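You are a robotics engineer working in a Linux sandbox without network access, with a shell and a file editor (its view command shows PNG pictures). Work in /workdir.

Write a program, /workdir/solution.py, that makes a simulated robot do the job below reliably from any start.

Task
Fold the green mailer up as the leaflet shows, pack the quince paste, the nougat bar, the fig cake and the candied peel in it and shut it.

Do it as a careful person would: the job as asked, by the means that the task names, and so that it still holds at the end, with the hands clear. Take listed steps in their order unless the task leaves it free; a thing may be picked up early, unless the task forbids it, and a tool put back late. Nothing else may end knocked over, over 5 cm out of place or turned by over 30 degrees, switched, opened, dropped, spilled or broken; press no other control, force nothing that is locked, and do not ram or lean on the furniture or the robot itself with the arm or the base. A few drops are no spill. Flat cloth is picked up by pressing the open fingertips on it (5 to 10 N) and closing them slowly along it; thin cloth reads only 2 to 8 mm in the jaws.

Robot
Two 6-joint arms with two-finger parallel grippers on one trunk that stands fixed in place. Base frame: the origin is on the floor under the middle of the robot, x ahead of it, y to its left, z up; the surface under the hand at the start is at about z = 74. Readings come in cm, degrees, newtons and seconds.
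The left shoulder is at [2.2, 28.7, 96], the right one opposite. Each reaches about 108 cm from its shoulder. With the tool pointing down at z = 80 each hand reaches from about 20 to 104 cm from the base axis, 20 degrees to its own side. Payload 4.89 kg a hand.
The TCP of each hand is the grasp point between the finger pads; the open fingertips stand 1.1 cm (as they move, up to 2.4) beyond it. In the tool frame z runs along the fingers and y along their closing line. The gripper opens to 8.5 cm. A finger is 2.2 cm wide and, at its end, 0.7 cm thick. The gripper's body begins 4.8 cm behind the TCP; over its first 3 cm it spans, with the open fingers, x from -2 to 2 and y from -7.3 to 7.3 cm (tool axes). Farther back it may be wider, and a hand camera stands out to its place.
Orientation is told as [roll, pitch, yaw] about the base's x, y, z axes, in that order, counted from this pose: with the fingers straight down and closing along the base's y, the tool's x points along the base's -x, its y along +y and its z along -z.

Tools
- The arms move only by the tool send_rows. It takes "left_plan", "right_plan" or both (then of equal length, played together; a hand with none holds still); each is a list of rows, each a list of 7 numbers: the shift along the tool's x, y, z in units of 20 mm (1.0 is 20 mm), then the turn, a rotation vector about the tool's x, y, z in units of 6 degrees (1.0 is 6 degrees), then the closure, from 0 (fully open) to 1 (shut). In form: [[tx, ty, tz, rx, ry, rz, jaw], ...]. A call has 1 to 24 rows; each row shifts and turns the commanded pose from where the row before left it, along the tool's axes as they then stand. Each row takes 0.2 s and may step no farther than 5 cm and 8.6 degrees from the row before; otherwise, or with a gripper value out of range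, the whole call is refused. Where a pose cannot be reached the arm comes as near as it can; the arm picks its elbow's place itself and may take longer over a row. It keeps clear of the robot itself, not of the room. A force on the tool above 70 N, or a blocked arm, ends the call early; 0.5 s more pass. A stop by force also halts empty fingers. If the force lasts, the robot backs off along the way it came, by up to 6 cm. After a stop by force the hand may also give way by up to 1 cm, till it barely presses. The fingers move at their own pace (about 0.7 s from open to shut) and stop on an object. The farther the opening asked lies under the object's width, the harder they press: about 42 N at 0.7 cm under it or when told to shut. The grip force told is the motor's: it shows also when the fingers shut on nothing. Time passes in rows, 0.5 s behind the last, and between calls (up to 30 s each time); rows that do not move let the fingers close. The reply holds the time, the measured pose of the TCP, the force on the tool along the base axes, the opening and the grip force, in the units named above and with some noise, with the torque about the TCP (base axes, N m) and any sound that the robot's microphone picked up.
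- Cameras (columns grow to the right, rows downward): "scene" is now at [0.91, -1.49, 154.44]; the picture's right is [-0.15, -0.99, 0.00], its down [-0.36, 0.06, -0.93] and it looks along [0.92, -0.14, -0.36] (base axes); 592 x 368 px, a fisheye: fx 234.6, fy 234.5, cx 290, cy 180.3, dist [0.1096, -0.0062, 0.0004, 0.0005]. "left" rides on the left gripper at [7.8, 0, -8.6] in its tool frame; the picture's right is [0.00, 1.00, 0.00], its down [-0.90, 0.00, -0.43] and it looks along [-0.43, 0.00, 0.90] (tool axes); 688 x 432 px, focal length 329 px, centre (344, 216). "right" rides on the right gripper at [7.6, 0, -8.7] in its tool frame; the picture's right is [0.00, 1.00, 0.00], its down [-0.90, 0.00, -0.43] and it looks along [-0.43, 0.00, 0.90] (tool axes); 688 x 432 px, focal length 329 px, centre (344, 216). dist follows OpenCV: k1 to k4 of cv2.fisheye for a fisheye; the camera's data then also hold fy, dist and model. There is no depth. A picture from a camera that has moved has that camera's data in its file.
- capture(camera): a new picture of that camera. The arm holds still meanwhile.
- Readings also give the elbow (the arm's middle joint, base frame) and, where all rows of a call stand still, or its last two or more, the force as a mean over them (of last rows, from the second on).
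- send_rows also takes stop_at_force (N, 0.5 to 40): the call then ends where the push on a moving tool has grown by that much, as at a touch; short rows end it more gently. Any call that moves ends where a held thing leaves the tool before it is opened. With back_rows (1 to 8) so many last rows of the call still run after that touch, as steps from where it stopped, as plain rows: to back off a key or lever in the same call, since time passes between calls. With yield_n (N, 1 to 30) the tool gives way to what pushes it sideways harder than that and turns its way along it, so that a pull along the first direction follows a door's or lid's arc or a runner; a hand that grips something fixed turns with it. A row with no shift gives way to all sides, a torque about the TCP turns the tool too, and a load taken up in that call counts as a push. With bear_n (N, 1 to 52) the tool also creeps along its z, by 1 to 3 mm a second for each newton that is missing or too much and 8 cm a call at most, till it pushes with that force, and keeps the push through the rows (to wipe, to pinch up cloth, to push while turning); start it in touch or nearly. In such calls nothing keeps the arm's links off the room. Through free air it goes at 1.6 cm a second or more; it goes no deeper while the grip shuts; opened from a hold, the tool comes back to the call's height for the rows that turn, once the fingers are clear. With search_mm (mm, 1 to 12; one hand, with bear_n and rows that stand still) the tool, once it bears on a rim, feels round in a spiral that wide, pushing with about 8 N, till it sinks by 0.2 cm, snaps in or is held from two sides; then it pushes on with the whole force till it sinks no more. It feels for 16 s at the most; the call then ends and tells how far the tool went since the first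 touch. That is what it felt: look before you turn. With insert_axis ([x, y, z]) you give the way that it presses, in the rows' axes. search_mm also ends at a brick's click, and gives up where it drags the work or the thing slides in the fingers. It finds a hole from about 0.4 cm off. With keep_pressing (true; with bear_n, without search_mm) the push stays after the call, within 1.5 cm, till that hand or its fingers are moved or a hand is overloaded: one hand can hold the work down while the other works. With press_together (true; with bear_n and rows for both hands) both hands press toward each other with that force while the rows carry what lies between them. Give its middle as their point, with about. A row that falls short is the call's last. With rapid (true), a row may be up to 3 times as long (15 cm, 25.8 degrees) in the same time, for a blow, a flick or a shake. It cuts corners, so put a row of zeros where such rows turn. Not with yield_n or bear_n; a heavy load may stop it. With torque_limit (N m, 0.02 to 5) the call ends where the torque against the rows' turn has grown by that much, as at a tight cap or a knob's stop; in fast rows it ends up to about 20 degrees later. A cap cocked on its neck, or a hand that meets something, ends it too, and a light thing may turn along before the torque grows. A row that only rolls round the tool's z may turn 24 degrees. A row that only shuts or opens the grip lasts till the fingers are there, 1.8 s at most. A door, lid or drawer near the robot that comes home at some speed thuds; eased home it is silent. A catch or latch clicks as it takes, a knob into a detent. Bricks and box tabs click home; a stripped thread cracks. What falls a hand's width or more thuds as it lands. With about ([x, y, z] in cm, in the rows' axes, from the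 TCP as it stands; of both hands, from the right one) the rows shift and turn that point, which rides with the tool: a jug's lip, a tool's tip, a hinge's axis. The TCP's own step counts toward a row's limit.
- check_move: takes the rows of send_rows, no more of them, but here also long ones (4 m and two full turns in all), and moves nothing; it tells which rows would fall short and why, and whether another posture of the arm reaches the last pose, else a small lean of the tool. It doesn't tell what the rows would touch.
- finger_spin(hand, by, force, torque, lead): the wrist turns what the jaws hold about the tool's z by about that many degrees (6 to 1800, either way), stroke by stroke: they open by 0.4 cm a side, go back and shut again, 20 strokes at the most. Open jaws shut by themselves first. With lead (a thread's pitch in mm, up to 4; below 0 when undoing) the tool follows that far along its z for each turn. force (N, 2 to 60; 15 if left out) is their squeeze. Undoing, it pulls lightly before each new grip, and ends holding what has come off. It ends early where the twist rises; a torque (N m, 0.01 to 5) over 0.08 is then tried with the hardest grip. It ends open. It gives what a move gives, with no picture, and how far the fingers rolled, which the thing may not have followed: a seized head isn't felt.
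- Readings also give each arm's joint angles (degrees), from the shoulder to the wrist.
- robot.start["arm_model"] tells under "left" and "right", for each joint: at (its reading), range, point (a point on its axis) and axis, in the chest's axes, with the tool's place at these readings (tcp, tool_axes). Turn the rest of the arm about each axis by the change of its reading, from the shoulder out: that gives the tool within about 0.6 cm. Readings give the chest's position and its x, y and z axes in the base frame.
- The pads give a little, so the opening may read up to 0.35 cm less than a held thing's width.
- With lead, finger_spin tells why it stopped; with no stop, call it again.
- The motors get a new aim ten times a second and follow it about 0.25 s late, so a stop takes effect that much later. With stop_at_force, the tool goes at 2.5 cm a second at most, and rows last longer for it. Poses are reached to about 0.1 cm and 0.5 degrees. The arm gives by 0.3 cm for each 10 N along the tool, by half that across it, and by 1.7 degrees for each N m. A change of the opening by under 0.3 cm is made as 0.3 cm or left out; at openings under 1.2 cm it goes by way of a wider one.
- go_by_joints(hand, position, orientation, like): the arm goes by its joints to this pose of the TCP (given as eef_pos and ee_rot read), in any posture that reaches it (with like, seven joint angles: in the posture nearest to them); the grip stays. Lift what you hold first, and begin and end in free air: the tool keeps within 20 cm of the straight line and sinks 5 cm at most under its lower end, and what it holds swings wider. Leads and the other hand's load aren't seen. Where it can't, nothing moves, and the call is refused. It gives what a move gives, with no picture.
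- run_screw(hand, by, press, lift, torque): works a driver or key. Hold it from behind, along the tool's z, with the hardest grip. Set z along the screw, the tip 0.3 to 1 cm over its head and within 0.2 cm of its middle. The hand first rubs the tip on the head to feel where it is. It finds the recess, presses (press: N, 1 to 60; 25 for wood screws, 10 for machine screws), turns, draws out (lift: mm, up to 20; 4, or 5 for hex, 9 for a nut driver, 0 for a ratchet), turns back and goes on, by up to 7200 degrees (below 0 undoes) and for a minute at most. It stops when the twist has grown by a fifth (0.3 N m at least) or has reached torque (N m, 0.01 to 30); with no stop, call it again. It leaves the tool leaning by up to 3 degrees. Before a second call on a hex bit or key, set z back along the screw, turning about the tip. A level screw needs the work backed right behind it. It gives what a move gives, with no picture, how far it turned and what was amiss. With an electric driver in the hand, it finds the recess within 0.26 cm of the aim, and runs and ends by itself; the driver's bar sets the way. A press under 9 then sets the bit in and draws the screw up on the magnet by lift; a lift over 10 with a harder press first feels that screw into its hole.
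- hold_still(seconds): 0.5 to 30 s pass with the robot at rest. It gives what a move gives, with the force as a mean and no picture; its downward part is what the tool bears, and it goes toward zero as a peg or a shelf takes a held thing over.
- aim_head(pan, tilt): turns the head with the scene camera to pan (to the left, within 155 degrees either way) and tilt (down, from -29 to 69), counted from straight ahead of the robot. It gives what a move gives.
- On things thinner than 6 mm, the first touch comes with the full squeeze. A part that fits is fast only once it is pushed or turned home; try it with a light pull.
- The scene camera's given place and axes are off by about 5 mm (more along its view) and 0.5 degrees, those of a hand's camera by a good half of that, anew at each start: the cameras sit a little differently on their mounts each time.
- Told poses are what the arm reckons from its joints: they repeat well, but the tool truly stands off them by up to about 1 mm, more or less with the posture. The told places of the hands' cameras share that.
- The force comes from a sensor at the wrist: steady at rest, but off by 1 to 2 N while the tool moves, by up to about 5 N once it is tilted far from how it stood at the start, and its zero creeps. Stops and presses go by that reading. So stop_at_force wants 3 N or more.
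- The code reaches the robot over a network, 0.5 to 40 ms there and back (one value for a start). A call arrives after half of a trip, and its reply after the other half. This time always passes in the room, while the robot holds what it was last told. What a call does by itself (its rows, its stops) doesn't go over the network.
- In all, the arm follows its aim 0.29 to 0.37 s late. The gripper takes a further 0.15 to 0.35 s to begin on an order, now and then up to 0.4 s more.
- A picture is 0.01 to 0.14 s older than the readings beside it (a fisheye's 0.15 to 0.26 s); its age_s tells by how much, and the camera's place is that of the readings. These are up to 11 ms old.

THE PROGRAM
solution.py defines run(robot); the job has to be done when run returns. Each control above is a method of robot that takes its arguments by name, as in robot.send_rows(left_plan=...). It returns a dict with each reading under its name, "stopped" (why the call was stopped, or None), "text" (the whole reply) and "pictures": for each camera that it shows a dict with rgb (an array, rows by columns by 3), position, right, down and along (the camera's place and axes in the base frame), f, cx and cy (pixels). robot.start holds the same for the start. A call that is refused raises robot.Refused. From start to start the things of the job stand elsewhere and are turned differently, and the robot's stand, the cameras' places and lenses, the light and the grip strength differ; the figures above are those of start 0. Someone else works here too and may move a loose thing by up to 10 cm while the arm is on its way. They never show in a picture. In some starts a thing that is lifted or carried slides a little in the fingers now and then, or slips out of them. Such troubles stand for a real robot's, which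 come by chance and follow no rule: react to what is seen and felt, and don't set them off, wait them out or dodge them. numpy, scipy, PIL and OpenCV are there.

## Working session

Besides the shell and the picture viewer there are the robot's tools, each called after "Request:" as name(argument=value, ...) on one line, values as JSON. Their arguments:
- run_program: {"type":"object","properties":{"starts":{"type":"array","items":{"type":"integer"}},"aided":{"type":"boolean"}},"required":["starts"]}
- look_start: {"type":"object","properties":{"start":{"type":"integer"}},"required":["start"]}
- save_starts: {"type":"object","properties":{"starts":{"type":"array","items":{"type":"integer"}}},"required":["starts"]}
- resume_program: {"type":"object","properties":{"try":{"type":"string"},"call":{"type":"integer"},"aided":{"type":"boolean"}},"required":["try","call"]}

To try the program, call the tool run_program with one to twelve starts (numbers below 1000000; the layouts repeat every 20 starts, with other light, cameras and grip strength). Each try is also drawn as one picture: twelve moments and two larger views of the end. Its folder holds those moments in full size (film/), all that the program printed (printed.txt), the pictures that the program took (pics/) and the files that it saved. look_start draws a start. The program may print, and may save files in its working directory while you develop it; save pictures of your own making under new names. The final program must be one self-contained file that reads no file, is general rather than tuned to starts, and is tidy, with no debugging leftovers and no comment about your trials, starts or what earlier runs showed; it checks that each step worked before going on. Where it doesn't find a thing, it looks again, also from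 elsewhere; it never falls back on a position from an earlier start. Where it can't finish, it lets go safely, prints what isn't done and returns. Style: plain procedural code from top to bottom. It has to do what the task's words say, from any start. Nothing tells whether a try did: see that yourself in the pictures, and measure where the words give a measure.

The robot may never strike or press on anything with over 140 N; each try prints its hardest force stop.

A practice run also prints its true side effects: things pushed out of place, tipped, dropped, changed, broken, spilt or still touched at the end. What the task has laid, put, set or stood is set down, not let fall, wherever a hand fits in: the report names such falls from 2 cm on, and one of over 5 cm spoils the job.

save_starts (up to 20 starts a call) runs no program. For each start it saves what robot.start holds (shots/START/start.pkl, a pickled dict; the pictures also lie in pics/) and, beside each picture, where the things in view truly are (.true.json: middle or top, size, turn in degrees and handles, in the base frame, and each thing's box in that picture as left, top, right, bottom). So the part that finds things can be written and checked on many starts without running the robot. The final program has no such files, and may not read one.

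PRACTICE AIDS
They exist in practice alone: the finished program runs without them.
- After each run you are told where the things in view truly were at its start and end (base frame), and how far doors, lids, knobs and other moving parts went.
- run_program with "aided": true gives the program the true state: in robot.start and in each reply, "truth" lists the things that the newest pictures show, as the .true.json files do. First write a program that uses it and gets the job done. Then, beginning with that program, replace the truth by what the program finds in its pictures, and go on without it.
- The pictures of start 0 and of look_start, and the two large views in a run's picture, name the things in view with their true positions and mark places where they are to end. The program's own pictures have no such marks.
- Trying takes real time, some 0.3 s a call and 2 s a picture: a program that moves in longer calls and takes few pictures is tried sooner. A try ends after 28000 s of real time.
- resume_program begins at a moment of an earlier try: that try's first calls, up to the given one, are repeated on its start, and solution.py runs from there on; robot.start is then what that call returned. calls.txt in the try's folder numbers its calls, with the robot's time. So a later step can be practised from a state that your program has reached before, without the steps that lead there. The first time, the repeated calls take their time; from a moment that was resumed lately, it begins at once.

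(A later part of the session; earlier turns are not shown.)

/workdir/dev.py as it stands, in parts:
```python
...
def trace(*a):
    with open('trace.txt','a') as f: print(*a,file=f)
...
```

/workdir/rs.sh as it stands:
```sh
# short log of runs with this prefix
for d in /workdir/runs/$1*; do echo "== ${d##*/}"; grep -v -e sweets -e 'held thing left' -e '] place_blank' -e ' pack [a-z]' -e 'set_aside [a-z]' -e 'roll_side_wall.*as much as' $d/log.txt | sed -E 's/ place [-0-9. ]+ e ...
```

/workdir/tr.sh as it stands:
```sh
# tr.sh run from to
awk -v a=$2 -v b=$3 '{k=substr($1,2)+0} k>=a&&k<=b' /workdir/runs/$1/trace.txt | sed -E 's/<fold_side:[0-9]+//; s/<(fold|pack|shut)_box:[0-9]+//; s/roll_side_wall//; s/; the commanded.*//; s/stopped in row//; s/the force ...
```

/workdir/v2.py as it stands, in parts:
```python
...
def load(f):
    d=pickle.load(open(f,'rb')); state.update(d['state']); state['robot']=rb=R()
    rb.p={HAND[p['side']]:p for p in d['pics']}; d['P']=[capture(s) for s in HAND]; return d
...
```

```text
truly, at the start (base frame, cm): green mailer middle [57.8, -10.8, 74.1], turned -82.0 degrees; quince paste middle [76.1, 16.1, 74.9], turned -89.0 degrees; green mailer inside top [58.2, -10.8, 74.3], turned -82.0 degrees; nougat bar middle [64.8, 33.1, 74.8], turned -113.0 degrees; fig cake middle [74.1, -36.9, 74.9], turned -157.0 degrees; candied peel middle [75.7, -26.2, 74.8], turned -18.0 degrees; green mailer left lid wing middle [73.2, 2.2, 74.1], turned to 0.0 degrees (shut 90.0, open 0.0); green mailer left back ear middle [64.5, 2.2, 74.1], turned to 0.0 degrees (shut 90.0, open 0.0); green mailer left inner wall middle [55.2, 8.1, 74.1], turned to 0.0 degrees (shut 90.0, open 0.0); green mailer left wall top middle [55.6, 5.0, 74.1], turned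 to 0.0 degrees (shut 90.0, open 0.0); green mailer right front ear middle [51.1, -23.9, 74.1], turned to -0.0 degrees (shut 90.0, open 0.0); green mailer left outer wall middle [56.0, 1.8, 74.1], turned to -0.0 degrees (shut 90.0, open 0.0); green mailer right inner wall middle [60.4, -29.8, 74.1], turned to 0.0 degrees (shut 90.0, open 0.0); green mailer right wall top middle [59.9, -26.7, 74.1], turned to 0.0 degrees (shut 90.0, open 0.0); green mailer right outer wall middle [59.5, -23.5, 74.1], turned to -0.0 degrees (shut 90.0, open 0.0); green mailer lid middle [74.6, -8.5, 74.1], turned to -0.0 degrees (shut 90.0, open 0.0)
truly, at the end (base frame, cm): green mailer left wall top middle [55.2, 9.3, 79.9], turned to 90.6 degrees (shut 90.0, open 0.0); green mailer right wall top middle [54.0, -9.6, 79.9], turned to 90.9 degrees (shut 90.0, open 0.0); green mailer left lid wing middle [55.2, 8.4, 77.6], turned to 94.1 degrees (shut 90.0, open 0.0); green mailer right lid wing middle [54.0, -8.8, 77.6], turned to 91.5 degrees (shut 90.0, open 0.0); green mailer left outer wall middle [55.3, 9.7, 77.1], turned to 89.5 degrees (shut 90.0, open 0.0); green mailer right outer wall middle [53.9, -10.0, 77.1], turned to 89.5 degrees (shut 90.0, open 0.0); green mailer left inner wall middle [55.2, 9.0, 77.1], turned to 88.7 degrees (shut 90.0, open 0.0); green mailer right inner wall middle [54.0, -9.3, 77.1], turned to 88.4 degrees (shut 90.0, open 0.0); green mailer lid middle [54.6, -0.2, 79.7], turned to 91.2 degrees (shut 90.0, open 0.0); green mailer front wall middle [48.9, 0.2, 77.0], turned to 89.2 degrees (shut 90.0, open 0.0); green mailer tuck flap middle [49.2, 0.2, 76.9], turned to 88.4 degrees (shut 90.0, open 0.0); green mailer back wall middle [60.2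, -0.5, 77.1], turned to 91.3 degrees (shut 90.0, open 0.0)
truly, parts that move: green mailer left lid wing turns from 90 (shut) to 0 (open) degrees: 0 at the start, 0 to 159.1 on the way, 94.1 at the end; green mailer left back ear turns from 90 (shut) to 0 (open) degrees: 0 at the start, -49.9 to 148.9 on the way, 89.5 at the end; green mailer left inner wall turns from 90 (shut) to 0 (open) degrees: 0 at the start, 0 to 111 on the way, 88.7 at the end; green mailer left wall top turns from 90 (shut) to 0 (open) degrees: 0 at the start, -0.7 to 94.8 on the way, 90.6 at the end; green mailer right front ear turns from 90 (shut) to 0 (open) degrees: -0 at the start, -20.7 to 149.4 on the way, 89.5 at the end; green mailer left outer wall turns from 90 (shut) to 0 (open) degrees: -0 at the start, -0 to 90.4 on the way, 89.5 at the end; green mailer right inner wall turns from 90 (shut) to 0 (open) degrees: 0 at the start, 0 to 109.6 on the way, 88.4 at the end; green mailer right wall top turns from 90 (shut) to 0 (open) degrees: 0 at the start, 0 to 99.4 on the way, 90.9 at the end
The mailer is folded, packed and shut.

start 246: the program ran to its end; ended at 793 s after 384 calls; force stops 0; side effects: none; picture: runs/071_start246/film.png
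truly, at the start (base frame, cm): green mailer middle [57.0, 0.5, 74.1], turned -111.0 degrees; quince paste middle [62.9, 36.0, 74.9], turned 55.0 degrees; green mailer inside top [57.3, 0.4, 74.3], turned -111.0 degrees; nougat bar middle [87.6, 29.7, 74.8], turned -152.0 degrees; fig cake middle [49.9, -27.2, 74.9], turned -69.0 degrees; candied peel middle [68.0, -28.1, 74.8], turned -7.0 degrees; green mailer left inner wall middle [63.8, 18.4, 74.1], turned to 0.0 degrees (shut 90.0, open 0.0); green mailer left wall top middle [62.7, 15.5, 74.1], turned to 0.0 degrees (shut 90.0, open 0.0); green mailer left outer wall middle [61.5, 12.4, 74.1], turned to -0.0 degrees (shut 90.0, open 0.0); green mailer left back ear middle [69.1, 8.7, 74.1], turned to 0.0 degrees (shut 90.0, open 0.0); green mailer left front ear middle [53.4, 14.7, 74.1], turned to -0.0 degrees (shut 90.0, open 0.0); green mailer right back ear middle [60.6, -13.7, 74.1], turned to 0.0 degrees (shut 90.0, open 0.0); green mailer left lid wing middle [76.7, 4.6, 74.1], turned to 0.0 degrees (shut 90.0, open 0.0); green mailer right wall top middle [51.3, -14.4, 74.1], turned to 0.0 degrees (shut 90.0, open 0.0); green mailer right inner wall middle [50.2, -17.4, 74.1], turned to 0.0 degrees (shut 90.0, open 0.0); green mailer right outer wall middle [52.4, -11.4, 74.1], turned to -0.0 degrees (shut 90.0, open 0.0)
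truly, at the end (base frame, cm): green mailer left wall top middle [54.1, 9.7, 79.9], turned to 92.3 degrees (shut 90.0, open 0.0); green mailer right wall top middle [55.1, -9.3, 80.0], turned to 88.6 degrees (shut 90.0, open 0.0); green mailer left lid wing middle [54.2, 8.8, 77.6], turned to 92.6 degrees (shut 90.0, open 0.0); green mailer right lid wing middle [55.0, -8.4, 77.6], turned to 93.4 degrees (shut 90.0, open 0.0); green mailer left outer wall middle [54.1, 10.0, 77.1], turned to 89.5 degrees (shut 90.0, open 0.0); green mailer right outer wall middle [55.1, -9.6, 77.1], turned to 89.5 degrees (shut 90.0, open 0.0); green mailer left inner wall middle [54.2, 9.3, 77.1], turned to 87.0 degrees (shut 90.0, open 0.0); green mailer right inner wall middle [55.0, -8.9, 77.1], turned to 90.7 degrees (shut 90.0, open 0.0); green mailer lid middle [54.6, 0.2, 79.7], turned to 91.2 degrees (shut 90.0, open 0.0); green mailer front wall middle [48.9, -0.1, 77.0], turned to 89.2 degrees (shut 90.0, open 0.0); green mailer tuck flap middle [49.2, -0.1, 76.9], turned to 88.3 degrees (shut 90.0, open 0.0); green mailer back wall middle [60.2, 0.5, 77.1], turned to 91.2 degrees (shut 90.0, open 0.0)
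truly, parts that move: green mailer left inner wall turns from 90 (shut) to 0 (open) degrees: 0 at the start, 0 to 110.7 on the way, 87 at the end; green mailer left wall top turns from 90 (shut) to 0 (open) degrees: 0 at the start, -0.8 to 95.7 on the way, 92.3 at the end; green mailer left outer wall turns from 90 (shut) to 0 (open) degrees: -0 at the start, -0.1 to 90.4 on the way, 89.5 at the end; green mailer left back ear turns from 90 (shut) to 0 (open) degrees: 0 at the start, -49.3 to 146.8 on the way, 89.5 at the end; green mailer left front ear turns from 90 (shut) to 0 (open) degrees: -0 at the start, -21.5 to 150.9 on the way, 89.5 at the end; green mailer right back ear turns from 90 (shut) to 0 (open) degrees: 0 at the start, -49.3 to 145.8 on the way, 89.5 at the end; green mailer left lid wing turns from 90 (shut) to 0 (open) degrees: 0 at the start, 0 to 157.1 on the way, 92.6 at the end; green mailer right wall top turns from 90 (shut) to 0 (open) degrees: 0 at the start, 0 to 99.4 on the way, 88.6 at the end
The mailer is folded, packed and shut.

start 249: the program ran to its end; ended at 829 s after 408 calls; force stops 0; side effects: none; picture: runs/071_start249/film.png
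truly, at the start (base frame, cm): green mailer middle [71.4, 10.8, 74.1], turned -35.0 degrees; quince paste middle [69.4, 40.1, 74.9], turned -168.0 degrees; green mailer inside top [71.6, 11.1, 74.3], turned -35.0 degrees; nougat bar middle [78.6, 47.9, 74.8], turned 165.0 degrees; fig cake middle [60.2, -17.9, 74.9], turned -171.0 degrees; candied peel middle [88.0, -13.4, 74.8], turned 122.0 degrees; green mailer left inner wall middle [55.6, 21.7, 74.1], turned to 0.0 degrees (shut 90.0, open 0.0); green mailer left back ear middle [66.3, 24.5, 74.1], turned to 0.0 degrees (shut 90.0, open 0.0); green mailer left wall top middle [58.2, 19.9, 74.1], turned to 0.0 degrees (shut 90.0, open 0.0); green mailer left lid wing middle [72.1, 31.0, 74.1], turned to 0.0 degrees (shut 90.0, open 0.0); green mailer left outer wall middle [60.9, 18.0, 74.1], turned to -0.0 degrees (shut 90.0, open 0.0); green mailer front wall middle [66.6, 3.8, 74.1], turned to 0.0 degrees (shut 90.0, open 0.0); green mailer left front ear middle [56.8, 10.7, 74.1], turned to -0.0 degrees (shut 90.0, open 0.0); green mailer right front ear middle [76.5, -2.9, 74.1], turned to -0.0 degrees (shut 90.0, open 0.0); green mailer back wall middle [76.3, 17.9, 74.1], turned to -0.0 degrees (shut 90.0, open 0.0); green mailer lid middle [81.0, 24.8, 74.1], turned to -0.0 degrees (shut 90.0, open 0.0)
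truly, at the end (base frame, cm): green mailer right wall top middle [64.4, -9.1, 80.0], turned to 88.2 degrees (shut 90.0, open 0.0); green mailer left wall top middle [62.5, 9.8, 80.0], turned to 85.4 degrees (shut 90.0, open 0.0); green mailer right lid wing middle [64.3, -8.2, 77.6], turned to 93.4 degrees (shut 90.0, open 0.0); green mailer left lid wing middle [62.6, 9.0, 77.6], turned to 91.2 degrees (shut 90.0, open 0.0); green mailer right outer wall middle [64.4, -9.5, 77.1], turned to 89.5 degrees (shut 90.0, open 0.0); green mailer left outer wall middle [62.5, 10.1, 77.1], turned to 89.5 degrees (shut 90.0, open 0.0); green mailer right inner wall middle [64.4, -8.8, 77.1], turned to 91.1 degrees (shut 90.0, open 0.0); green mailer left inner wall middle [62.6, 9.4, 77.2], turned to 93.8 degrees (shut 90.0, open 0.0); green mailer lid middle [63.5, 0.3, 79.8], turned to 90.8 degrees (shut 90.0, open 0.0); green mailer tuck flap middle [58.1, -0.2, 77.0], turned to 88.8 degrees (shut 90.0, open 0.0); green mailer front wall middle [57.8, -0.2, 77.0], turned to 89.2 degrees (shut 90.0, open 0.0); green mailer back wall middle [69.0, 0.9, 77.1], turned to 91.2 degrees (shut 90.0, open 0.0)
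truly, parts that move: green mailer left inner wall turns from 90 (shut) to 0 (open) degrees: 0 at the start, 0 to 110.4 on the way, 93.8 at the end; green mailer left back ear turns from 90 (shut) to 0 (open) degrees: 0 at the start, -46.8 to 145.7 on the way, 89.5 at the end; green mailer left wall top turns from 90 (shut) to 0 (open) degrees: 0 at the start, -0.6 to 92.8 on the way, 85.4 at the end; green mailer left lid wing turns from 90 (shut) to 0 (open) degrees: 0 at the start, 0 to 154.8 on the way, 91.2 at the end; green mailer left outer wall turns from 90 (shut) to 0 (open) degrees: -0 at the start, -0 to 90.4 on the way, 89.5 at the end; green mailer front wall turns from 90 (shut) to 0 (open) degrees: 0 at the start, 0 to 143.2 on the way, 89.2 at the end; green mailer left front ear turns from 90 (shut) to 0 (open) degrees: -0 at the start, -19.1 to 146.8 on the way, 89.5 at the end; green mailer right front ear turns from 90 (shut) to 0 (open) degrees: -0 at the start, -19.1 to 147.4 on the way, 89.5 at the end
Backing off: stopped in row 17 (left hand): the held thing left the tool; the commanded pose is now the measured one
The mailer is folded, packed and shut.

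start 250: the program ran to its end; ended at 786 s after 382 calls; force stops 0; side effects: none; picture: runs/071_start250/film.png
truly, at the start (base frame, cm): green mailer middle [65.8, 8.8, 74.1], turned -96.0 degrees; quince paste middle [62.2, 42.5, 74.9], turned 165.0 degrees; green mailer inside top [66.2, 8.8, 74.3], turned -96.0 degrees; nougat bar middle [83.1, 28.2, 74.8], turned 66.0 degrees; fig cake middle [56.4, -20.1, 74.9], turned -91.0 degrees; candied peel middle [61.3, -30.5, 74.8], turned 104.0 degrees; green mailer right inner wall middle [63.7, -10.2, 74.1], turned to 0.0 degrees (shut 90.0, open 0.0); green mailer right wall top middle [64.0, -7.1, 74.1], turned to 0.0 degrees (shut 90.0, open 0.0); green mailer right front ear middle [56.1, -2.2, 74.1], turned to -0.0 degrees (shut 90.0, open 0.0); green mailer left front ear middle [58.8, 21.7, 74.1], turned to -0.0 degrees (shut 90.0, open 0.0); green mailer right outer wall middle [64.4, -3.8, 74.1], turned to -0.0 degrees (shut 90.0, open 0.0); green mailer left inner wall middle [67.9, 27.9, 74.1], turned to 0.0 degrees (shut 90.0, open 0.0); green mailer left wall top middle [67.6, 24.7, 74.1], turned to 0.0 degrees (shut 90.0, open 0.0); green mailer left outer wall middle [67.2, 21.5, 74.1], turned to -0.0 degrees (shut 90.0, open 0.0); green mailer right back ear middle [72.9, -4.0, 74.1], turned to 0.0 degrees (shut 90.0, open 0.0); green mailer front wall middle [57.3, 9.8, 74.1], turned to 0.0 degrees (shut 90.0, open 0.0)
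truly, at the end (base frame, cm): green mailer left wall top middle [58.7, 9.3, 79.9], turned to 92.8 degrees (shut 90.0, open 0.0); green mailer right wall top middle [57.8, -9.7, 80.0], turned to 88.9 degrees (shut 90.0, open 0.0); green mailer left lid wing middle [58.7, 8.3, 77.6], turned to 92.9 degrees (shut 90.0, open 0.0); green mailer right lid wing middle [57.8, -8.9, 77.6], turned to 91.8 degrees (shut 90.0, open 0.0); green mailer left outer wall middle [58.7, 9.6, 77.1], turned to 89.5 degrees (shut 90.0, open 0.0); green mailer right outer wall middle [57.7, -10.1, 77.1], turned to 89.5 degrees (shut 90.0, open 0.0); green mailer left inner wall middle [58.7, 8.9, 77.1], turned to 86.4 degrees (shut 90.0, open 0.0); green mailer right inner wall middle [57.8, -9.4, 77.1], turned to 90.4 degrees (shut 90.0, open 0.0); green mailer lid middle [58.2, -0.2, 79.7], turned to 91.1 degrees (shut 90.0, open 0.0); green mailer front wall middle [52.5, 0.0, 77.0], turned to 89.1 degrees (shut 90.0, open 0.0); green mailer tuck flap middle [52.8, 0.0, 76.9], turned to 88.5 degrees (shut 90.0, open 0.0); green mailer back wall middle [63.8, -0.5, 77.1], turned to 91.3 degrees (shut 90.0, open 0.0)
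truly, parts that move: green mailer right inner wall turns from 90 (shut) to 0 (open) degrees: 0 at the start, -0.1 to 99.7 on the way, 90.4 at the end; green mailer right wall top turns from 90 (shut) to 0 (open) degrees: 0 at the start, 0 to 99.3 on the way, 88.9 at the end; green mailer right front ear turns from 90 (shut) to 0 (open) degrees: -0 at the start, -22 to 146.9 on the way, 89.5 at the end; green mailer left front ear turns from 90 (shut) to 0 (open) degrees: -0 at the start, -22 to 149.5 on the way, 89.5 at the end; green mailer right outer wall turns from 90 (shut) to 0 (open) degrees: -0 at the start, -0 to 90.4 on the way, 89.5 at the end; green mailer left inner wall turns from 90 (shut) to 0 (open) degrees: 0 at the start, 0 to 110.5 on the way, 86.4 at the end; green mailer left wall top turns from 90 (shut) to 0 (open) degrees: 0 at the start, -0.7 to 95.7 on the way, 92.8 at the end; green mailer left outer wall turns from 90 (shut) to 0 (open) degrees: -0 at the start, -0.1 to 90.4 on the way, 89.5 at the end
The mailer is folded, packed and shut.

start 252: the program ran to its end; ended at 879 s after 417 calls; force stops 0; side effects: none; picture: runs/071_start252/film.png
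truly, at the start (base frame, cm): green mailer middle [76.7, 18.1, 74.1], turned -147.0 degrees; quince paste middle [83.4, 51.2, 74.9], turned 43.0 degrees; green mailer inside top [76.9, 17.8, 74.3], turned -147.0 degrees; nougat bar middle [73.6, 40.9, 74.8], turned 13.0 degrees; fig cake middle [73.3, -20.4, 74.9], turned 114.0 degrees; candied peel middle [86.3, -22.6, 74.8], turned 138.0 degrees; green mailer right front ear middle [62.0, 18.5, 74.1], turned to -0.0 degrees (shut 90.0, open 0.0); green mailer front wall middle [72.0, 25.2, 74.1], turned to 0.0 degrees (shut 90.0, open 0.0); green mailer right inner wall middle [60.7, 7.5, 74.1], turned to 0.0 degrees (shut 90.0, open 0.0); green mailer right back ear middle [71.3, 4.5, 74.1], turned to 0.0 degrees (shut 90.0, open 0.0); green mailer right outer wall middle [66.0, 11.1, 74.1], turned to -0.0 degrees (shut 90.0, open 0.0); green mailer right lid wing middle [77.0, -2.1, 74.1], turned to 0.0 degrees (shut 90.0, open 0.0); green mailer right wall top middle [63.3, 9.3, 74.1], turned to 0.0 degrees (shut 90.0, open 0.0); green mailer left front ear middle [82.0, 31.7, 74.1], turned to -0.0 degrees (shut 90.0, open 0.0)
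truly, at the end (base frame, cm): green mailer right wall top middle [63.3, -9.1, 80.0], turned to 89.8 degrees (shut 90.0, open 0.0); green mailer left wall top middle [63.4, 9.9, 79.9], turned to 92.5 degrees (shut 90.0, open 0.0); green mailer right lid wing middle [63.3, -8.3, 77.6], turned to 91.6 degrees (shut 90.0, open 0.0); green mailer left lid wing middle [63.4, 9.0, 77.6], turned to 93.3 degrees (shut 90.0, open 0.0); green mailer right outer wall middle [63.3, -9.5, 77.1], turned to 89.5 degrees (shut 90.0, open 0.0); green mailer left outer wall middle [63.4, 10.2, 77.1], turned to 89.5 degrees (shut 90.0, open 0.0); green mailer right inner wall middle [63.3, -8.8, 77.1], turned to 89.5 degrees (shut 90.0, open 0.0); green mailer left inner wall middle [63.4, 9.5, 77.1], turned to 86.8 degrees (shut 90.0, open 0.0); green mailer lid middle [63.4, 0.4, 79.8], turned to 90.7 degrees (shut 90.0, open 0.0); green mailer tuck flap middle [58.0, 0.4, 77.0], turned to 88.9 degrees (shut 90.0, open 0.0); green mailer front wall middle [57.7, 0.4, 77.0], turned to 89.1 degrees (shut 90.0, open 0.0); green mailer back wall middle [69.0, 0.3, 77.1], turned to 91.3 degrees (shut 90.0, open 0.0)
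truly, parts that move: green mailer right front ear turns from 90 (shut) to 0 (open) degrees: -0 at the start, -18.9 to 145.3 on the way, 89.5 at the end; green mailer front wall turns from 90 (shut) to 0 (open) degrees: 0 at the start, -0.2 to 143.1 on the way, 89.1 at the end; green mailer right inner wall turns from 90 (shut) to 0 (open) degrees: 0 at the start, 0 to 99.2 on the way, 89.5 at the end; green mailer right back ear turns from 90 (shut) to 0 (open) degrees: 0 at the start, -50.3 to 145.2 on the way, 89.5 at the end; green mailer right outer wall turns from 90 (shut) to 0 (open) degrees: -0 at the start, -0 to 90.4 on the way, 89.5 at the end; green mailer right lid wing turns from 90 (shut) to 0 (open) degrees: 0 at the start, 0 to 155.7 on the way, 91.6 at the end; green mailer right wall top turns from 90 (shut) to 0 (open) degrees: 0 at the start, 0 to 99.5 on the way, 89.8 at the end; green mailer left front ear turns from 90 (shut) to 0 (open) degrees: -0 at the start, -18.9 to 146.1 on the way, 89.5 at the end
The mailer is folded, packed and shut.

start 255: the program ran to its end; ended at 800 s after 378 calls; force stops 0; side effects: none; picture: runs/071_start255/film.png
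truly, at the start (base frame, cm): green mailer middle [71.8, 0.0, 74.1], turned -57.0 degrees; quince paste middle [68.9, 29.0, 74.9], turned -139.0 degrees; green mailer inside top [72.1, 0.2, 74.3], turned -57.0 degrees; nougat bar middle [69.7, 39.7, 74.8], turned -100.0 degrees; fig cake middle [64.8, -45.4, 74.9], turned 106.0 degrees; candied peel middle [84.6, -31.3, 74.8], turned -165.0 degrees; green mailer left inner wall middle [61.4, 16.1, 74.1], turned to 0.0 degrees (shut 90.0, open 0.0); green mailer left wall top middle [63.2, 13.5, 74.1], turned to 0.0 degrees (shut 90.0, open 0.0); green mailer left back ear middle [72.4, 14.6, 74.1], turned to 0.0 degrees (shut 90.0, open 0.0); green mailer left outer wall middle [64.9, 10.7, 74.1], turned to -0.0 degrees (shut 90.0, open 0.0); green mailer left lid wing middle [80.3, 18.3, 74.1], turned to 0.0 degrees (shut 90.0, open 0.0); green mailer left front ear middle [58.2, 5.5, 74.1], turned to -0.0 degrees (shut 90.0, open 0.0); green mailer right front ear middle [71.1, -14.6, 74.1], turned to -0.0 degrees (shut 90.0, open 0.0); green mailer back wall middle [79.0, 4.6, 74.1], turned to -0.0 degrees (shut 90.0, open 0.0); green mailer right inner wall middle [82.1, -16.1, 74.1], turned to 0.0 degrees (shut 90.0, open 0.0); green mailer lid middle [86.1, 9.1, 74.1], turned to -0.0 degrees (shut 90.0, open 0.0)
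truly, at the end (base frame, cm): green mailer left wall top middle [64.4, 9.3, 79.9], turned to 93.4 degrees (shut 90.0, open 0.0); green mailer right wall top middle [63.3, -9.7, 79.9], turned to 92.4 degrees (shut 90.0, open 0.0); green mailer left lid wing middle [64.4, 8.3, 77.6], turned to 93.0 degrees (shut 90.0, open 0.0); green mailer right lid wing middle [63.4, -8.8, 77.6], turned to 93.2 degrees (shut 90.0, open 0.0); green mailer left outer wall middle [64.5, 9.6, 77.1], turned to 89.5 degrees (shut 90.0, open 0.0); green mailer right outer wall middle [63.3, -10.1, 77.1], turned to 89.5 degrees (shut 90.0, open 0.0); green mailer left inner wall middle [64.4, 8.9, 77.1], turned to 85.9 degrees (shut 90.0, open 0.0); green mailer right inner wall middle [63.3, -9.4, 77.1], turned to 86.8 degrees (shut 90.0, open 0.0); green mailer lid middle [63.9, -0.2, 79.7], turned to 91.1 degrees (shut 90.0, open 0.0); green mailer front wall middle [58.2, 0.1, 77.0], turned to 89.2 degrees (shut 90.0, open 0.0); green mailer tuck flap middle [58.5, 0.1, 76.9], turned to 88.4 degrees (shut 90.0, open 0.0); green mailer back wall middle [69.5, -0.6, 77.1], turned to 91.3 degrees (shut 90.0, open 0.0)
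truly, parts that move: green mailer left inner wall turns from 90 (shut) to 0 (open) degrees: 0 at the start, 0 to 100 on the way, 85.9 at the end; green mailer left wall top turns from 90 (shut) to 0 (open) degrees: 0 at the start, -0.6 to 97.1 on the way, 93.4 at the end; green mailer left back ear turns from 90 (shut) to 0 (open) degrees: 0 at the start, -48.4 to 145 on the way, 89.5 at the end; green mailer left outer wall turns from 90 (shut) to 0 (open) degrees: -0 at the start, -0 to 90.4 on the way, 89.5 at the end; green mailer left lid wing turns from 90 (shut) to 0 (open) degrees: 0 at the start, 0 to 157.7 on the way, 93 at the end; green mailer left front ear turns from 90 (shut) to 0 (open) degrees: -0 at the start, -21.8 to 145.7 on the way, 89.5 at the end; green mailer right front ear turns from 90 (shut) to 0 (open) degrees: -0 at the start, -21.8 to 148.6 on the way, 89.5 at the end; green mailer back wall turns from 90 (shut) to 0 (open) degrees: -0 at the start, -0 to 153.1 on the way, 91.3 at the end
The mailer is folded, packed and shut.
```

```bash
cd /workdir; sh rs.sh 071_start236 | tail -16; ls runs/071_start236/*shut_lid.pkl runs/071_start236/*tuck.pkl; a=$(ls runs/071_start236/*fold_tuck.pkl | head -1 | sed -E 's/.*s0*([0-9]+)_fold.*/\1/'); sh tr.sh 071_start236 $a $((a+42)) | cut -c1-150
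```

```text
#289 [591] look ag 0.95 c4 BW=89/89
  !! #298 pack:918 stopped in row 5 (right hand): the force on the tool changed by as much as was asked
#305 [622] look ag 0.95 c4
  !! #315 pack:918 stopped in row 5 (right hand): the force on the tool changed by as much as was asked
#322 [655] look ag 0.94 c4
#336 [692] look ag 0.95 c4 lid=-6/-7 TF=-9/0 RW=93/92
#350 [729] look ag 0.95 c4 BW=92/91 lid=-7/-7 LW=91/92
#369 [769] look ag 0.94 c4 lid=-18/-15 TF=72/72 RW=96/92
  !! #388 shut_lid:1005 stopped in row 10 (right hand): the force on the tool changed by as much as was asked
#396 [827] look ag 0.94 c4 lid=52/55 TF=33/29
  !! #398 grip_front:741<shut_lid:992 stopped in row 3 (left hand): the force on the tool changed by as much as was asked
TROUBLE shut_lid the fingers met something over the front wall
#406 [841] look ag 0.94 c4 lid=45/48 TF=32/30
  !! #408 grip_front:741<shut_lid:992 stopped in row 3 (left hand): the force on the tool changed by as much as was asked
TROUBLE shut_lid the fingers met something over the front wall
#416 [855] look ag 0.94 c4 lid=44/48 TF=34/30
runs/071_start236/s0350_fold_tuck.pkl
runs/071_start236/s0369_shut_lid.pkl
runs/071_start236/s0396_shut_lid.pkl
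runs/071_start236/s0406_shut_lid.pkl
#351 [732] grip_front:740<fold_tuck:955 |l -8.1 -5.7 7.6 F 1 -0 -1 g4.05/0 |r 15.9 -1.1 27.0 F -1 0 -1 g8.53/0
#352 [734] grip_front:741<fold_tuck:955 |l -5.9 -5.7 3.8 F 1 0 -1 g4.05/0 |r 15.9 -1.1 27.0 F -2 0 -1 g8.53/0
#353 [736] set_jaws:190<grip_front:743<fold_tuck:955 |l -5.8 -5.7 3.6 F 2 0 -1 g0.28/36 |r 15.9 -1.1 27.0 F -2 0 -1 g8.53/0
#354 [739] fold_tuck:956 |l -5.8 -5.7 3.6 F 0 0 -0 g0.28/36 |r 3.3 6.9 20.3 F -1 -1 0 g8.53/0
#355 [741] fold_tuck:957 |l -5.8 -5.7 3.6 F 1 0 -0 g0.28/36 |r 3.1 6.8 18.5 F -1 -0 -0 g0.32/35
#356 [746] fold_tuck:960 |l -5.8 -5.7 3.6 F 2 3 -0 g0.28/36 |r 3.0 11.4 14.7 F -3 2 6 g0.28/36
#357 [747] fold_tuck:960 |l -5.8 -5.7 3.6 F 2 2 0 g0.28/36 |r 3.0 11.6 14.4 F -2 2 5 g0.28/36
#358 [754] fold_tuck:961 |l -5.8 -5.7 3.6 F 1 1 0 g0.28/36 |r 3.0 11.6 14.4 F -2 2 5 g0.28/36
#359 [756] fold_tuck:962 |l -5.8 -5.7 3.6 F 1 0 -1 g0.28/36 |r 3.0 6.9 17.5 F -1 4 2 g0.28/36
#360 [758] set_jaws:190<let_go:749<fold_tuck:963 |l -5.8 -5.7 3.6 F 0 -1 -1 g0.28/36 |r 3.1 6.7 17.6 F -0 2 0 g4.20/0
#361 [759] let_go:750<fold_tuck:963 |l -5.8 -5.7 3.6 F -0 -0 0 g0.28/36 |r 4.2 1.0 21.3 F -1 1 0 g4.20/0
#362 [761] fold_tuck:964 |l -5.8 -5.7 3.6 F -0 -1 -1 g0.28/36 |r 12.0 -4.0 26.0 F -1 0 -1 g8.53/0
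#363 [763] set_jaws:190<let_go:749<fold_tuck:965 |l -5.8 -5.7 3.7 F 0 -0 -0 g3.40/0 |r 12.0 -4.0 26.0 F -1 0 0 g8.53/0
#364 [765] let_go:750<fold_tuck:965 |l -11.8 -5.7 14.0 F 0 1 -2 g3.40/0 |r 12.0 -4.0 26.0 F -1 1 -0 g8.53/0
#365 [767] take_pictures:430<look:473 |l -15.0 5.9 27.0 F 0 0 -0 g8.53/0 |r 14.0 -7.7 27.1 F -1 0 -1 g8.53/0
#368 [769] look:474 |l -16.0 -1.0 27.0 F 1 1 0 g8.53/0 |r 16.0 -1.1 27.0 F -2 -1 -1 g8.53/0
#370 [771] grip_front:740<shut_lid:992 |l -8.0 -5.7 7.6 F 1 -0 -0 g4.05/0 |r 16.2 -0.9 27.0 F -2 0 -1 g8.53/0
#371 [774] grip_front:741<shut_lid:992 |l -5.9 -5.7 3.7 F 2 1 -1 g4.05/0 |r 16.2 -0.9 27.0 F -2 -0 -1 g8.53/0
#372 [776] set_jaws:190<grip_front:743<shut_lid:992 |l -5.8 -5.7 3.6 F 2 1 -1 g0.28/36 |r 16.2 -0.9 27.0 F -2 0 -0 g8.53/0
#373 [778] shut_lid:993 |l -5.7 -5.7 3.6 F 1 -1 1 g0.28/36 |r 1.0 6.3 15.6 F -1 -0 -1 g8.53/0
#374 [781] shut_lid:994 |l -5.8 -5.7 3.6 F 2 -0 -0 g0.28/36 |r 1.0 -0.5 16.8 F -1 1 -1 g8.53/0
#375 [784] shut_lid:996 |l -5.8 -5.8 3.6 F 1 -2 -0 g0.28/36 |r 1.0 1.5 16.4 F -1 3 -1 g5.80/31
#376 [785] shut_lid:996 |l -5.8 -5.8 3.6 F 1 -1 -1 g0.28/36 |r 1.0 1.6 16.3 F 1 0 18 g5.75/24
#377 [787] shut_lid:996 |l -5.8 -5.8 3.6 F 1 -1 -1 g0.28/36 |r 1.0 1.9 15.9 F 0 2 24 g5.80/33
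#378 [788] shut_lid:996 |l -5.8 -5.8 3.6 F 0 -0 -1 g0.28/36 |r 1.0 2.2 15.8 F 2 4 32 g5.73/38
#379 [790] shut_lid:996 |l -5.8 -5.8 3.6 F 0 -1 -1 g0.28/36 |r 1.0 2.3 15.6 F 2 5 26 g5.64/34
#380 [792] set_jaws:190<let_go:749<shut_lid:997 |l -5.8 -5.7 3.7 F 1 0 -0 g3.40/0 |r 1.0 2.3 15.6 F 1 5 26 g5.64/35
#381 [793] let_go:750<shut_lid:997 |l -10.8 -5.7 12.4 F 1 -0 -0 g3.40/0 |r 1.0 2.3 15.5 F 2 5 26 g5.64/35
#382 [800] shut_lid:999 |l 0.9 10.8 4.3 F 2 1 -2 g0.00/33 |r 1.0 2.3 15.5 F 1 5 25 g5.64/34
#383 [800] shut_lid:999 |l 0.9 8.5 2.8 F 2 2 -1 g0.00/33 |r 1.0 2.3 15.5 F 1 5 24 g5.64/35
#384 [802] shut_lid:1000 |l 0.9 7.0 2.8 F 2 1 -2 g0.00/33 |r 1.0 2.3 15.5 F 1 5 24 g5.64/35
#385 [805] shut_lid:1001 |l 0.9 7.0 2.8 F 2 1 -2 g0.00/33 |r 1.0 -2.2 11.8 F 4 -4 25 g5.56/39
#386 [807] shut_lid:1002 |l 0.9 7.0 2.8 F 2 2 -2 g0.00/33 |r 0.9 -3.4 8.6 F -1 -4 17 g5.73/41
#387 [810] shut_lid:1004 |l 0.9 7.3 2.7 F 4 10 -7 g0.00/33 |r 0.9 -4.1 9.0 F 0 -8 16 g6.85/41
#388 [812] shut_lid:1005 |l 0.6 8.3 2.9 F 1 26 -8 g0.00/33 |r 0.8 -6.1 6.5 F -1 -26 8 g5.04/24  10 (right hand): TOUCH
#389 [817] shut_lid:1006 |l 0.6 8.1 2.9 F 1 20 -6 g0.00/33 |r 0.8 -5.9 6.6 F 1 -20 6 g5.73/13
#390 [818] shut_lid:1007 |l 0.5 11.0 5.9 F 2 1 -2 g0.00/33 |r 0.9 -5.3 14.3 F -1 -1 -1 g4.52/0  4 (right hand): LEFT
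#391 [821] shut_lid:1007 |l -23.9 8.0 17.0 F 2 1 -1 g0.00/33 |r 0.8 -6.1 14.6 F -1 0 0 g5.56/0
#392 [825] take_pictures:430<look:473 |l -14.8 5.8 27.0 F 0 -0 -1 g8.53/0 |r 14.1 -7.6 27.1 F -1 1 -0 g8.53/0
```

View /workdir/runs/071_start236/film.png

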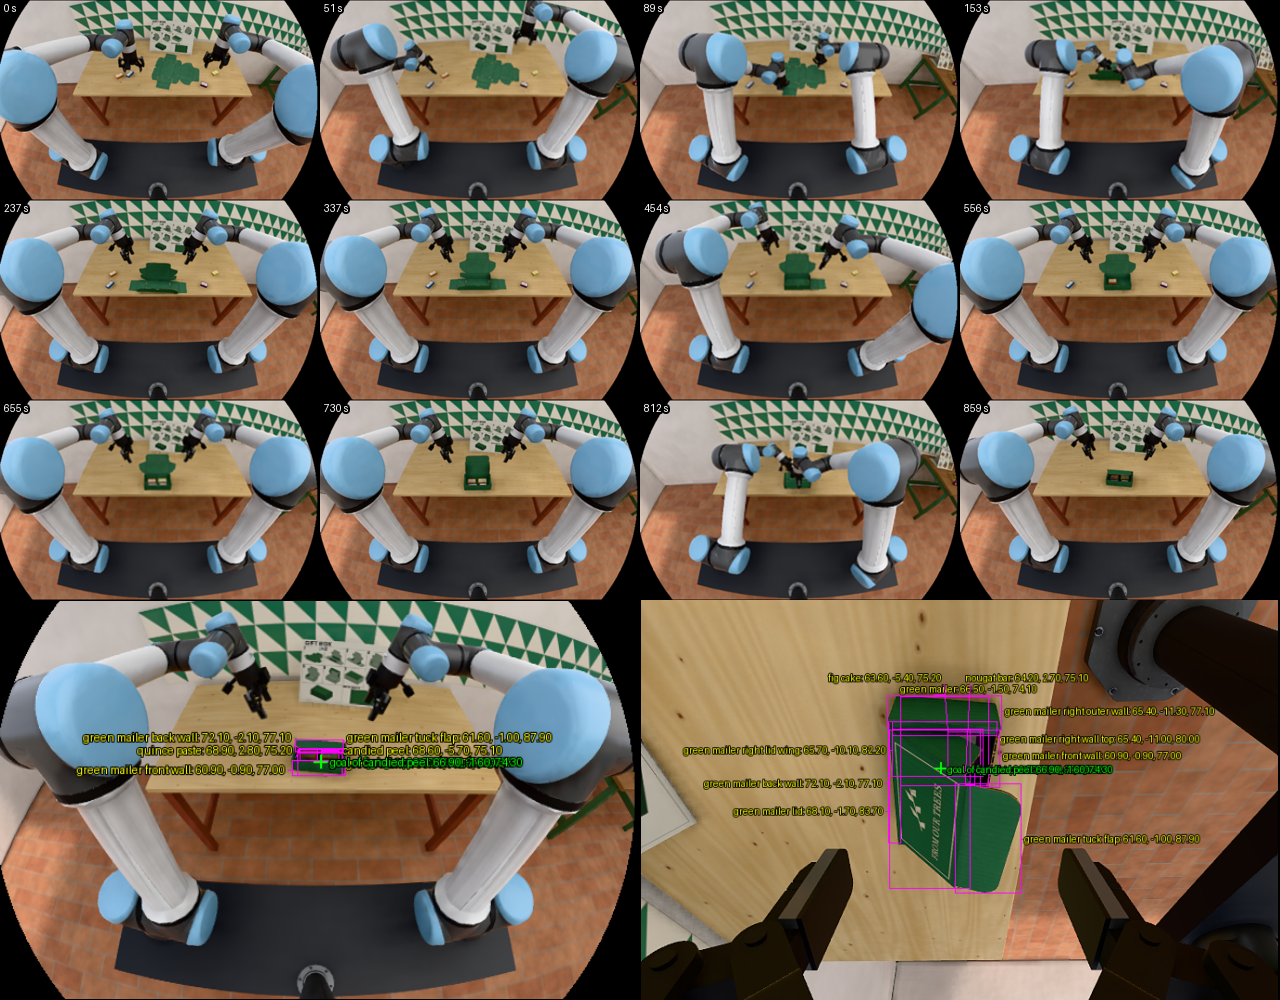

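```bash
cd /workdir; cat > t6.py <<'E'
import glob,pickle,re,sys
import numpy as np
for pre in sys.argv[1:]:
  for d in sorted(glob.glob(f'runs/{pre}*')):
    fs=sorted(glob.glob(d+'/s*_shut_lid.pkl'))
    if not fs: continue
    p=pickle.load(open(fs[0],'rb')); F=p['state']['folds']; n=p['n']; T=p['truth']; m=T['green mailer']
    e=p['state']['place'][:2]-m['centre'][:2]
    o=f"{d[5:8]}_{d[-3:]} e {e[0]:.2f} {e[1]:.2f} BW {F['back wall']:.0f} lid {F['lid']:.0f}/{T['lid']['now']:.0f} TF {F['tuck flap']:.0f}/{T['tuck flap']['now']:.0f}"
    for l in open(d+'/trace.txt'):
        k=re.match(r'#(\d+)',l)
        if k and n+5<int(k.group(1))<=n+10:
            r=l.split('|r ')[1].split()
            o+=f" |{r[5]},{r[6]} {r[7]}"
    print(o)
E
python3 t6.py 071 060
```

```text
071_222 e 0.06 -0.07 BW 94 lid -19/-15 TF 72/71 |0,-1 g5.24/0 |1,-0 g5.27/1 |-0,0 g5.27/1 |-0,1 g4.79/1 |1,-1 g4.11/3
071_228 e 0.10 0.07 BW 89 lid -11/-15 TF 66/71 |0,-0 g5.25/0 |0,2 g5.28/1 |-0,1 g5.25/0 |0,2 g4.79/1 |2,0 g4.16/3
071_234 e 0.17 0.15 BW 94 lid -18/-15 TF 73/72 |-0,2 g5.24/0 |-0,3 g5.27/0 |-0,3 g5.27/1 |-1,4 g4.69/2 |0,2 g4.01/2
071_236 e -0.03 0.15 BW 94 lid -18/-15 TF 72/72 |3,-1 g5.80/31 |0,18 g5.75/24 |2,24 g5.80/33 |4,32 g5.73/38 |5,26 g5.64/34
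071_241 e 0.14 0.14 BW 94 lid -18/-15 TF 70/71 |0,1 g5.25/0 |1,3 g5.28/1 |1,3 g5.28/1 |1,2 g4.85/1 |1,3 g4.15/2
071_243 e 0.10 -0.02 BW 94 lid -19/-15 TF 73/72 |1,-0 g5.23/0 |2,0 g5.23/1 |1,0 g5.26/1 |0,1 g4.68/1 |1,-1 g4.02/2
071_245 e 0.04 -0.04 BW 94 lid -18/-15 TF 72/71 |-0,0 g5.21/0 |-0,2 g5.25/0 |-0,2 g5.25/0 |1,2 g4.72/2 |1,0 g4.03/4
071_246 e 0.14 0.00 BW 92 lid -17/-15 TF 71/71 |-0,0 g5.24/0 |0,2 g5.28/0 |0,2 g5.24/0 |-1,2 g4.80/1 |0,1 g4.80/1
071_249 e 0.01 0.13 BW 94 lid -20/-15 TF 72/72 |0,2 g5.24/0 |0,3 g5.24/1 |0,3 g5.24/0 |-0,4 g4.76/1 |0,4 g4.08/2
071_250 e 0.08 -0.06 BW 94 lid -20/-15 TF 71/72 |1,0 g5.24/0 |1,0 g5.24/1 |-0,1 g5.24/1 |-0,3 g4.84/2 |1,1 g3.92/3
071_252 e 0.08 -0.08 BW 94 lid -19/-15 TF 72/71 |1,0 g5.23/0 |1,1 g5.23/1 |1,2 g5.23/1 |1,3 g4.63/2 |2,1 g3.91/4
071_255 e 0.28 0.08 BW 92 lid -19/-15 TF 70/72 |-1,-0 g5.24/0 |-1,1 g5.27/1 |-0,1 g5.27/0 |-1,1 g4.84/0 |-0,0 g4.19/3
060_220 e 0.03 0.13 BW 93 lid -17/-15 TF 69/72 |-1,1 g5.23/0 |-1,2 g5.23/0 |-0,2 g5.23/0 |-1,3 g4.84/2 |-0,1 g3.98/3
060_224 e 0.34 0.02 BW 89 lid -13/-15 TF 68/72 |1,1 g5.25/0 |1,1 g5.25/1 |1,2 g5.25/1 |0,3 g4.84/1 |2,1 g4.15/3
060_227 e 0.00 0.09 BW 92 lid -16/-14 TF 69/72 |-1,1 g5.23/0 |-1,3 g5.28/1 |-1,3 g5.28/0 |-2,3 g4.80/1 |-0,3 g4.20/4
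060_228 e 0.00 -0.01 BW 91 lid -14/-14 TF 69/72 |-1,-0 g5.25/0 |-0,1 g5.28/1 |-1,1 g5.28/1 |-0,2 g4.88/2 |0,1 g3.96/2
060_231 e 0.03 -0.03 BW 92 lid -16/-14 TF 69/71 |-0,0 g5.24/1 |0,1 g5.24/1 |-1,2 g5.24/0 |-1,3 g4.63/2 |-1,3 g4.08/1
060_233 e 0.05 0.10 BW 90 lid -14/-14 TF 70/72 |1,1 g5.23/1 |1,2 g5.28/1 |1,1 g5.23/1 |1,3 g4.80/1 |1,2 g4.01/3
060_234 e 0.11 0.17 BW 92 lid -14/-14 TF 71/71 |-1,2 g5.24/0 |-0,2 g5.24/0 |-0,3 g5.27/0 |-1,4 g4.73/1 |-1,4 g4.15/1
060_236 e -0.06 0.14 BW 91 lid -13/-14 TF 70/72 |-1,-1 g5.08/0 |0,0 g5.40/1 |-1,0 g5.12/0 |-0,2 g4.84/1 |-1,0 g4.12/3
060_237 e 0.30 0.04 BW 93 lid -18/-14 TF 71/71 |1,0 g5.25/0 |0,1 g5.28/1 |1,2 g5.28/0 |0,3 g4.73/1 |2,0 g4.11/2
060_238 e -0.10 0.08 BW 91 lid -13/-14 TF 70/72 |-2,0 g5.24/0 |-1,1 g5.24/0 |-1,1 g5.24/0 |-1,2 g4.84/2 |-1,1 g4.00/2
060_239 e -0.04 -0.05 BW 91 lid -15/-14 TF 69/71 |-0,0 g5.24/0 |0,2 g5.28/1 |-0,3 g5.08/1 |-1,2 g4.80/1 |1,0 g4.16/3
```

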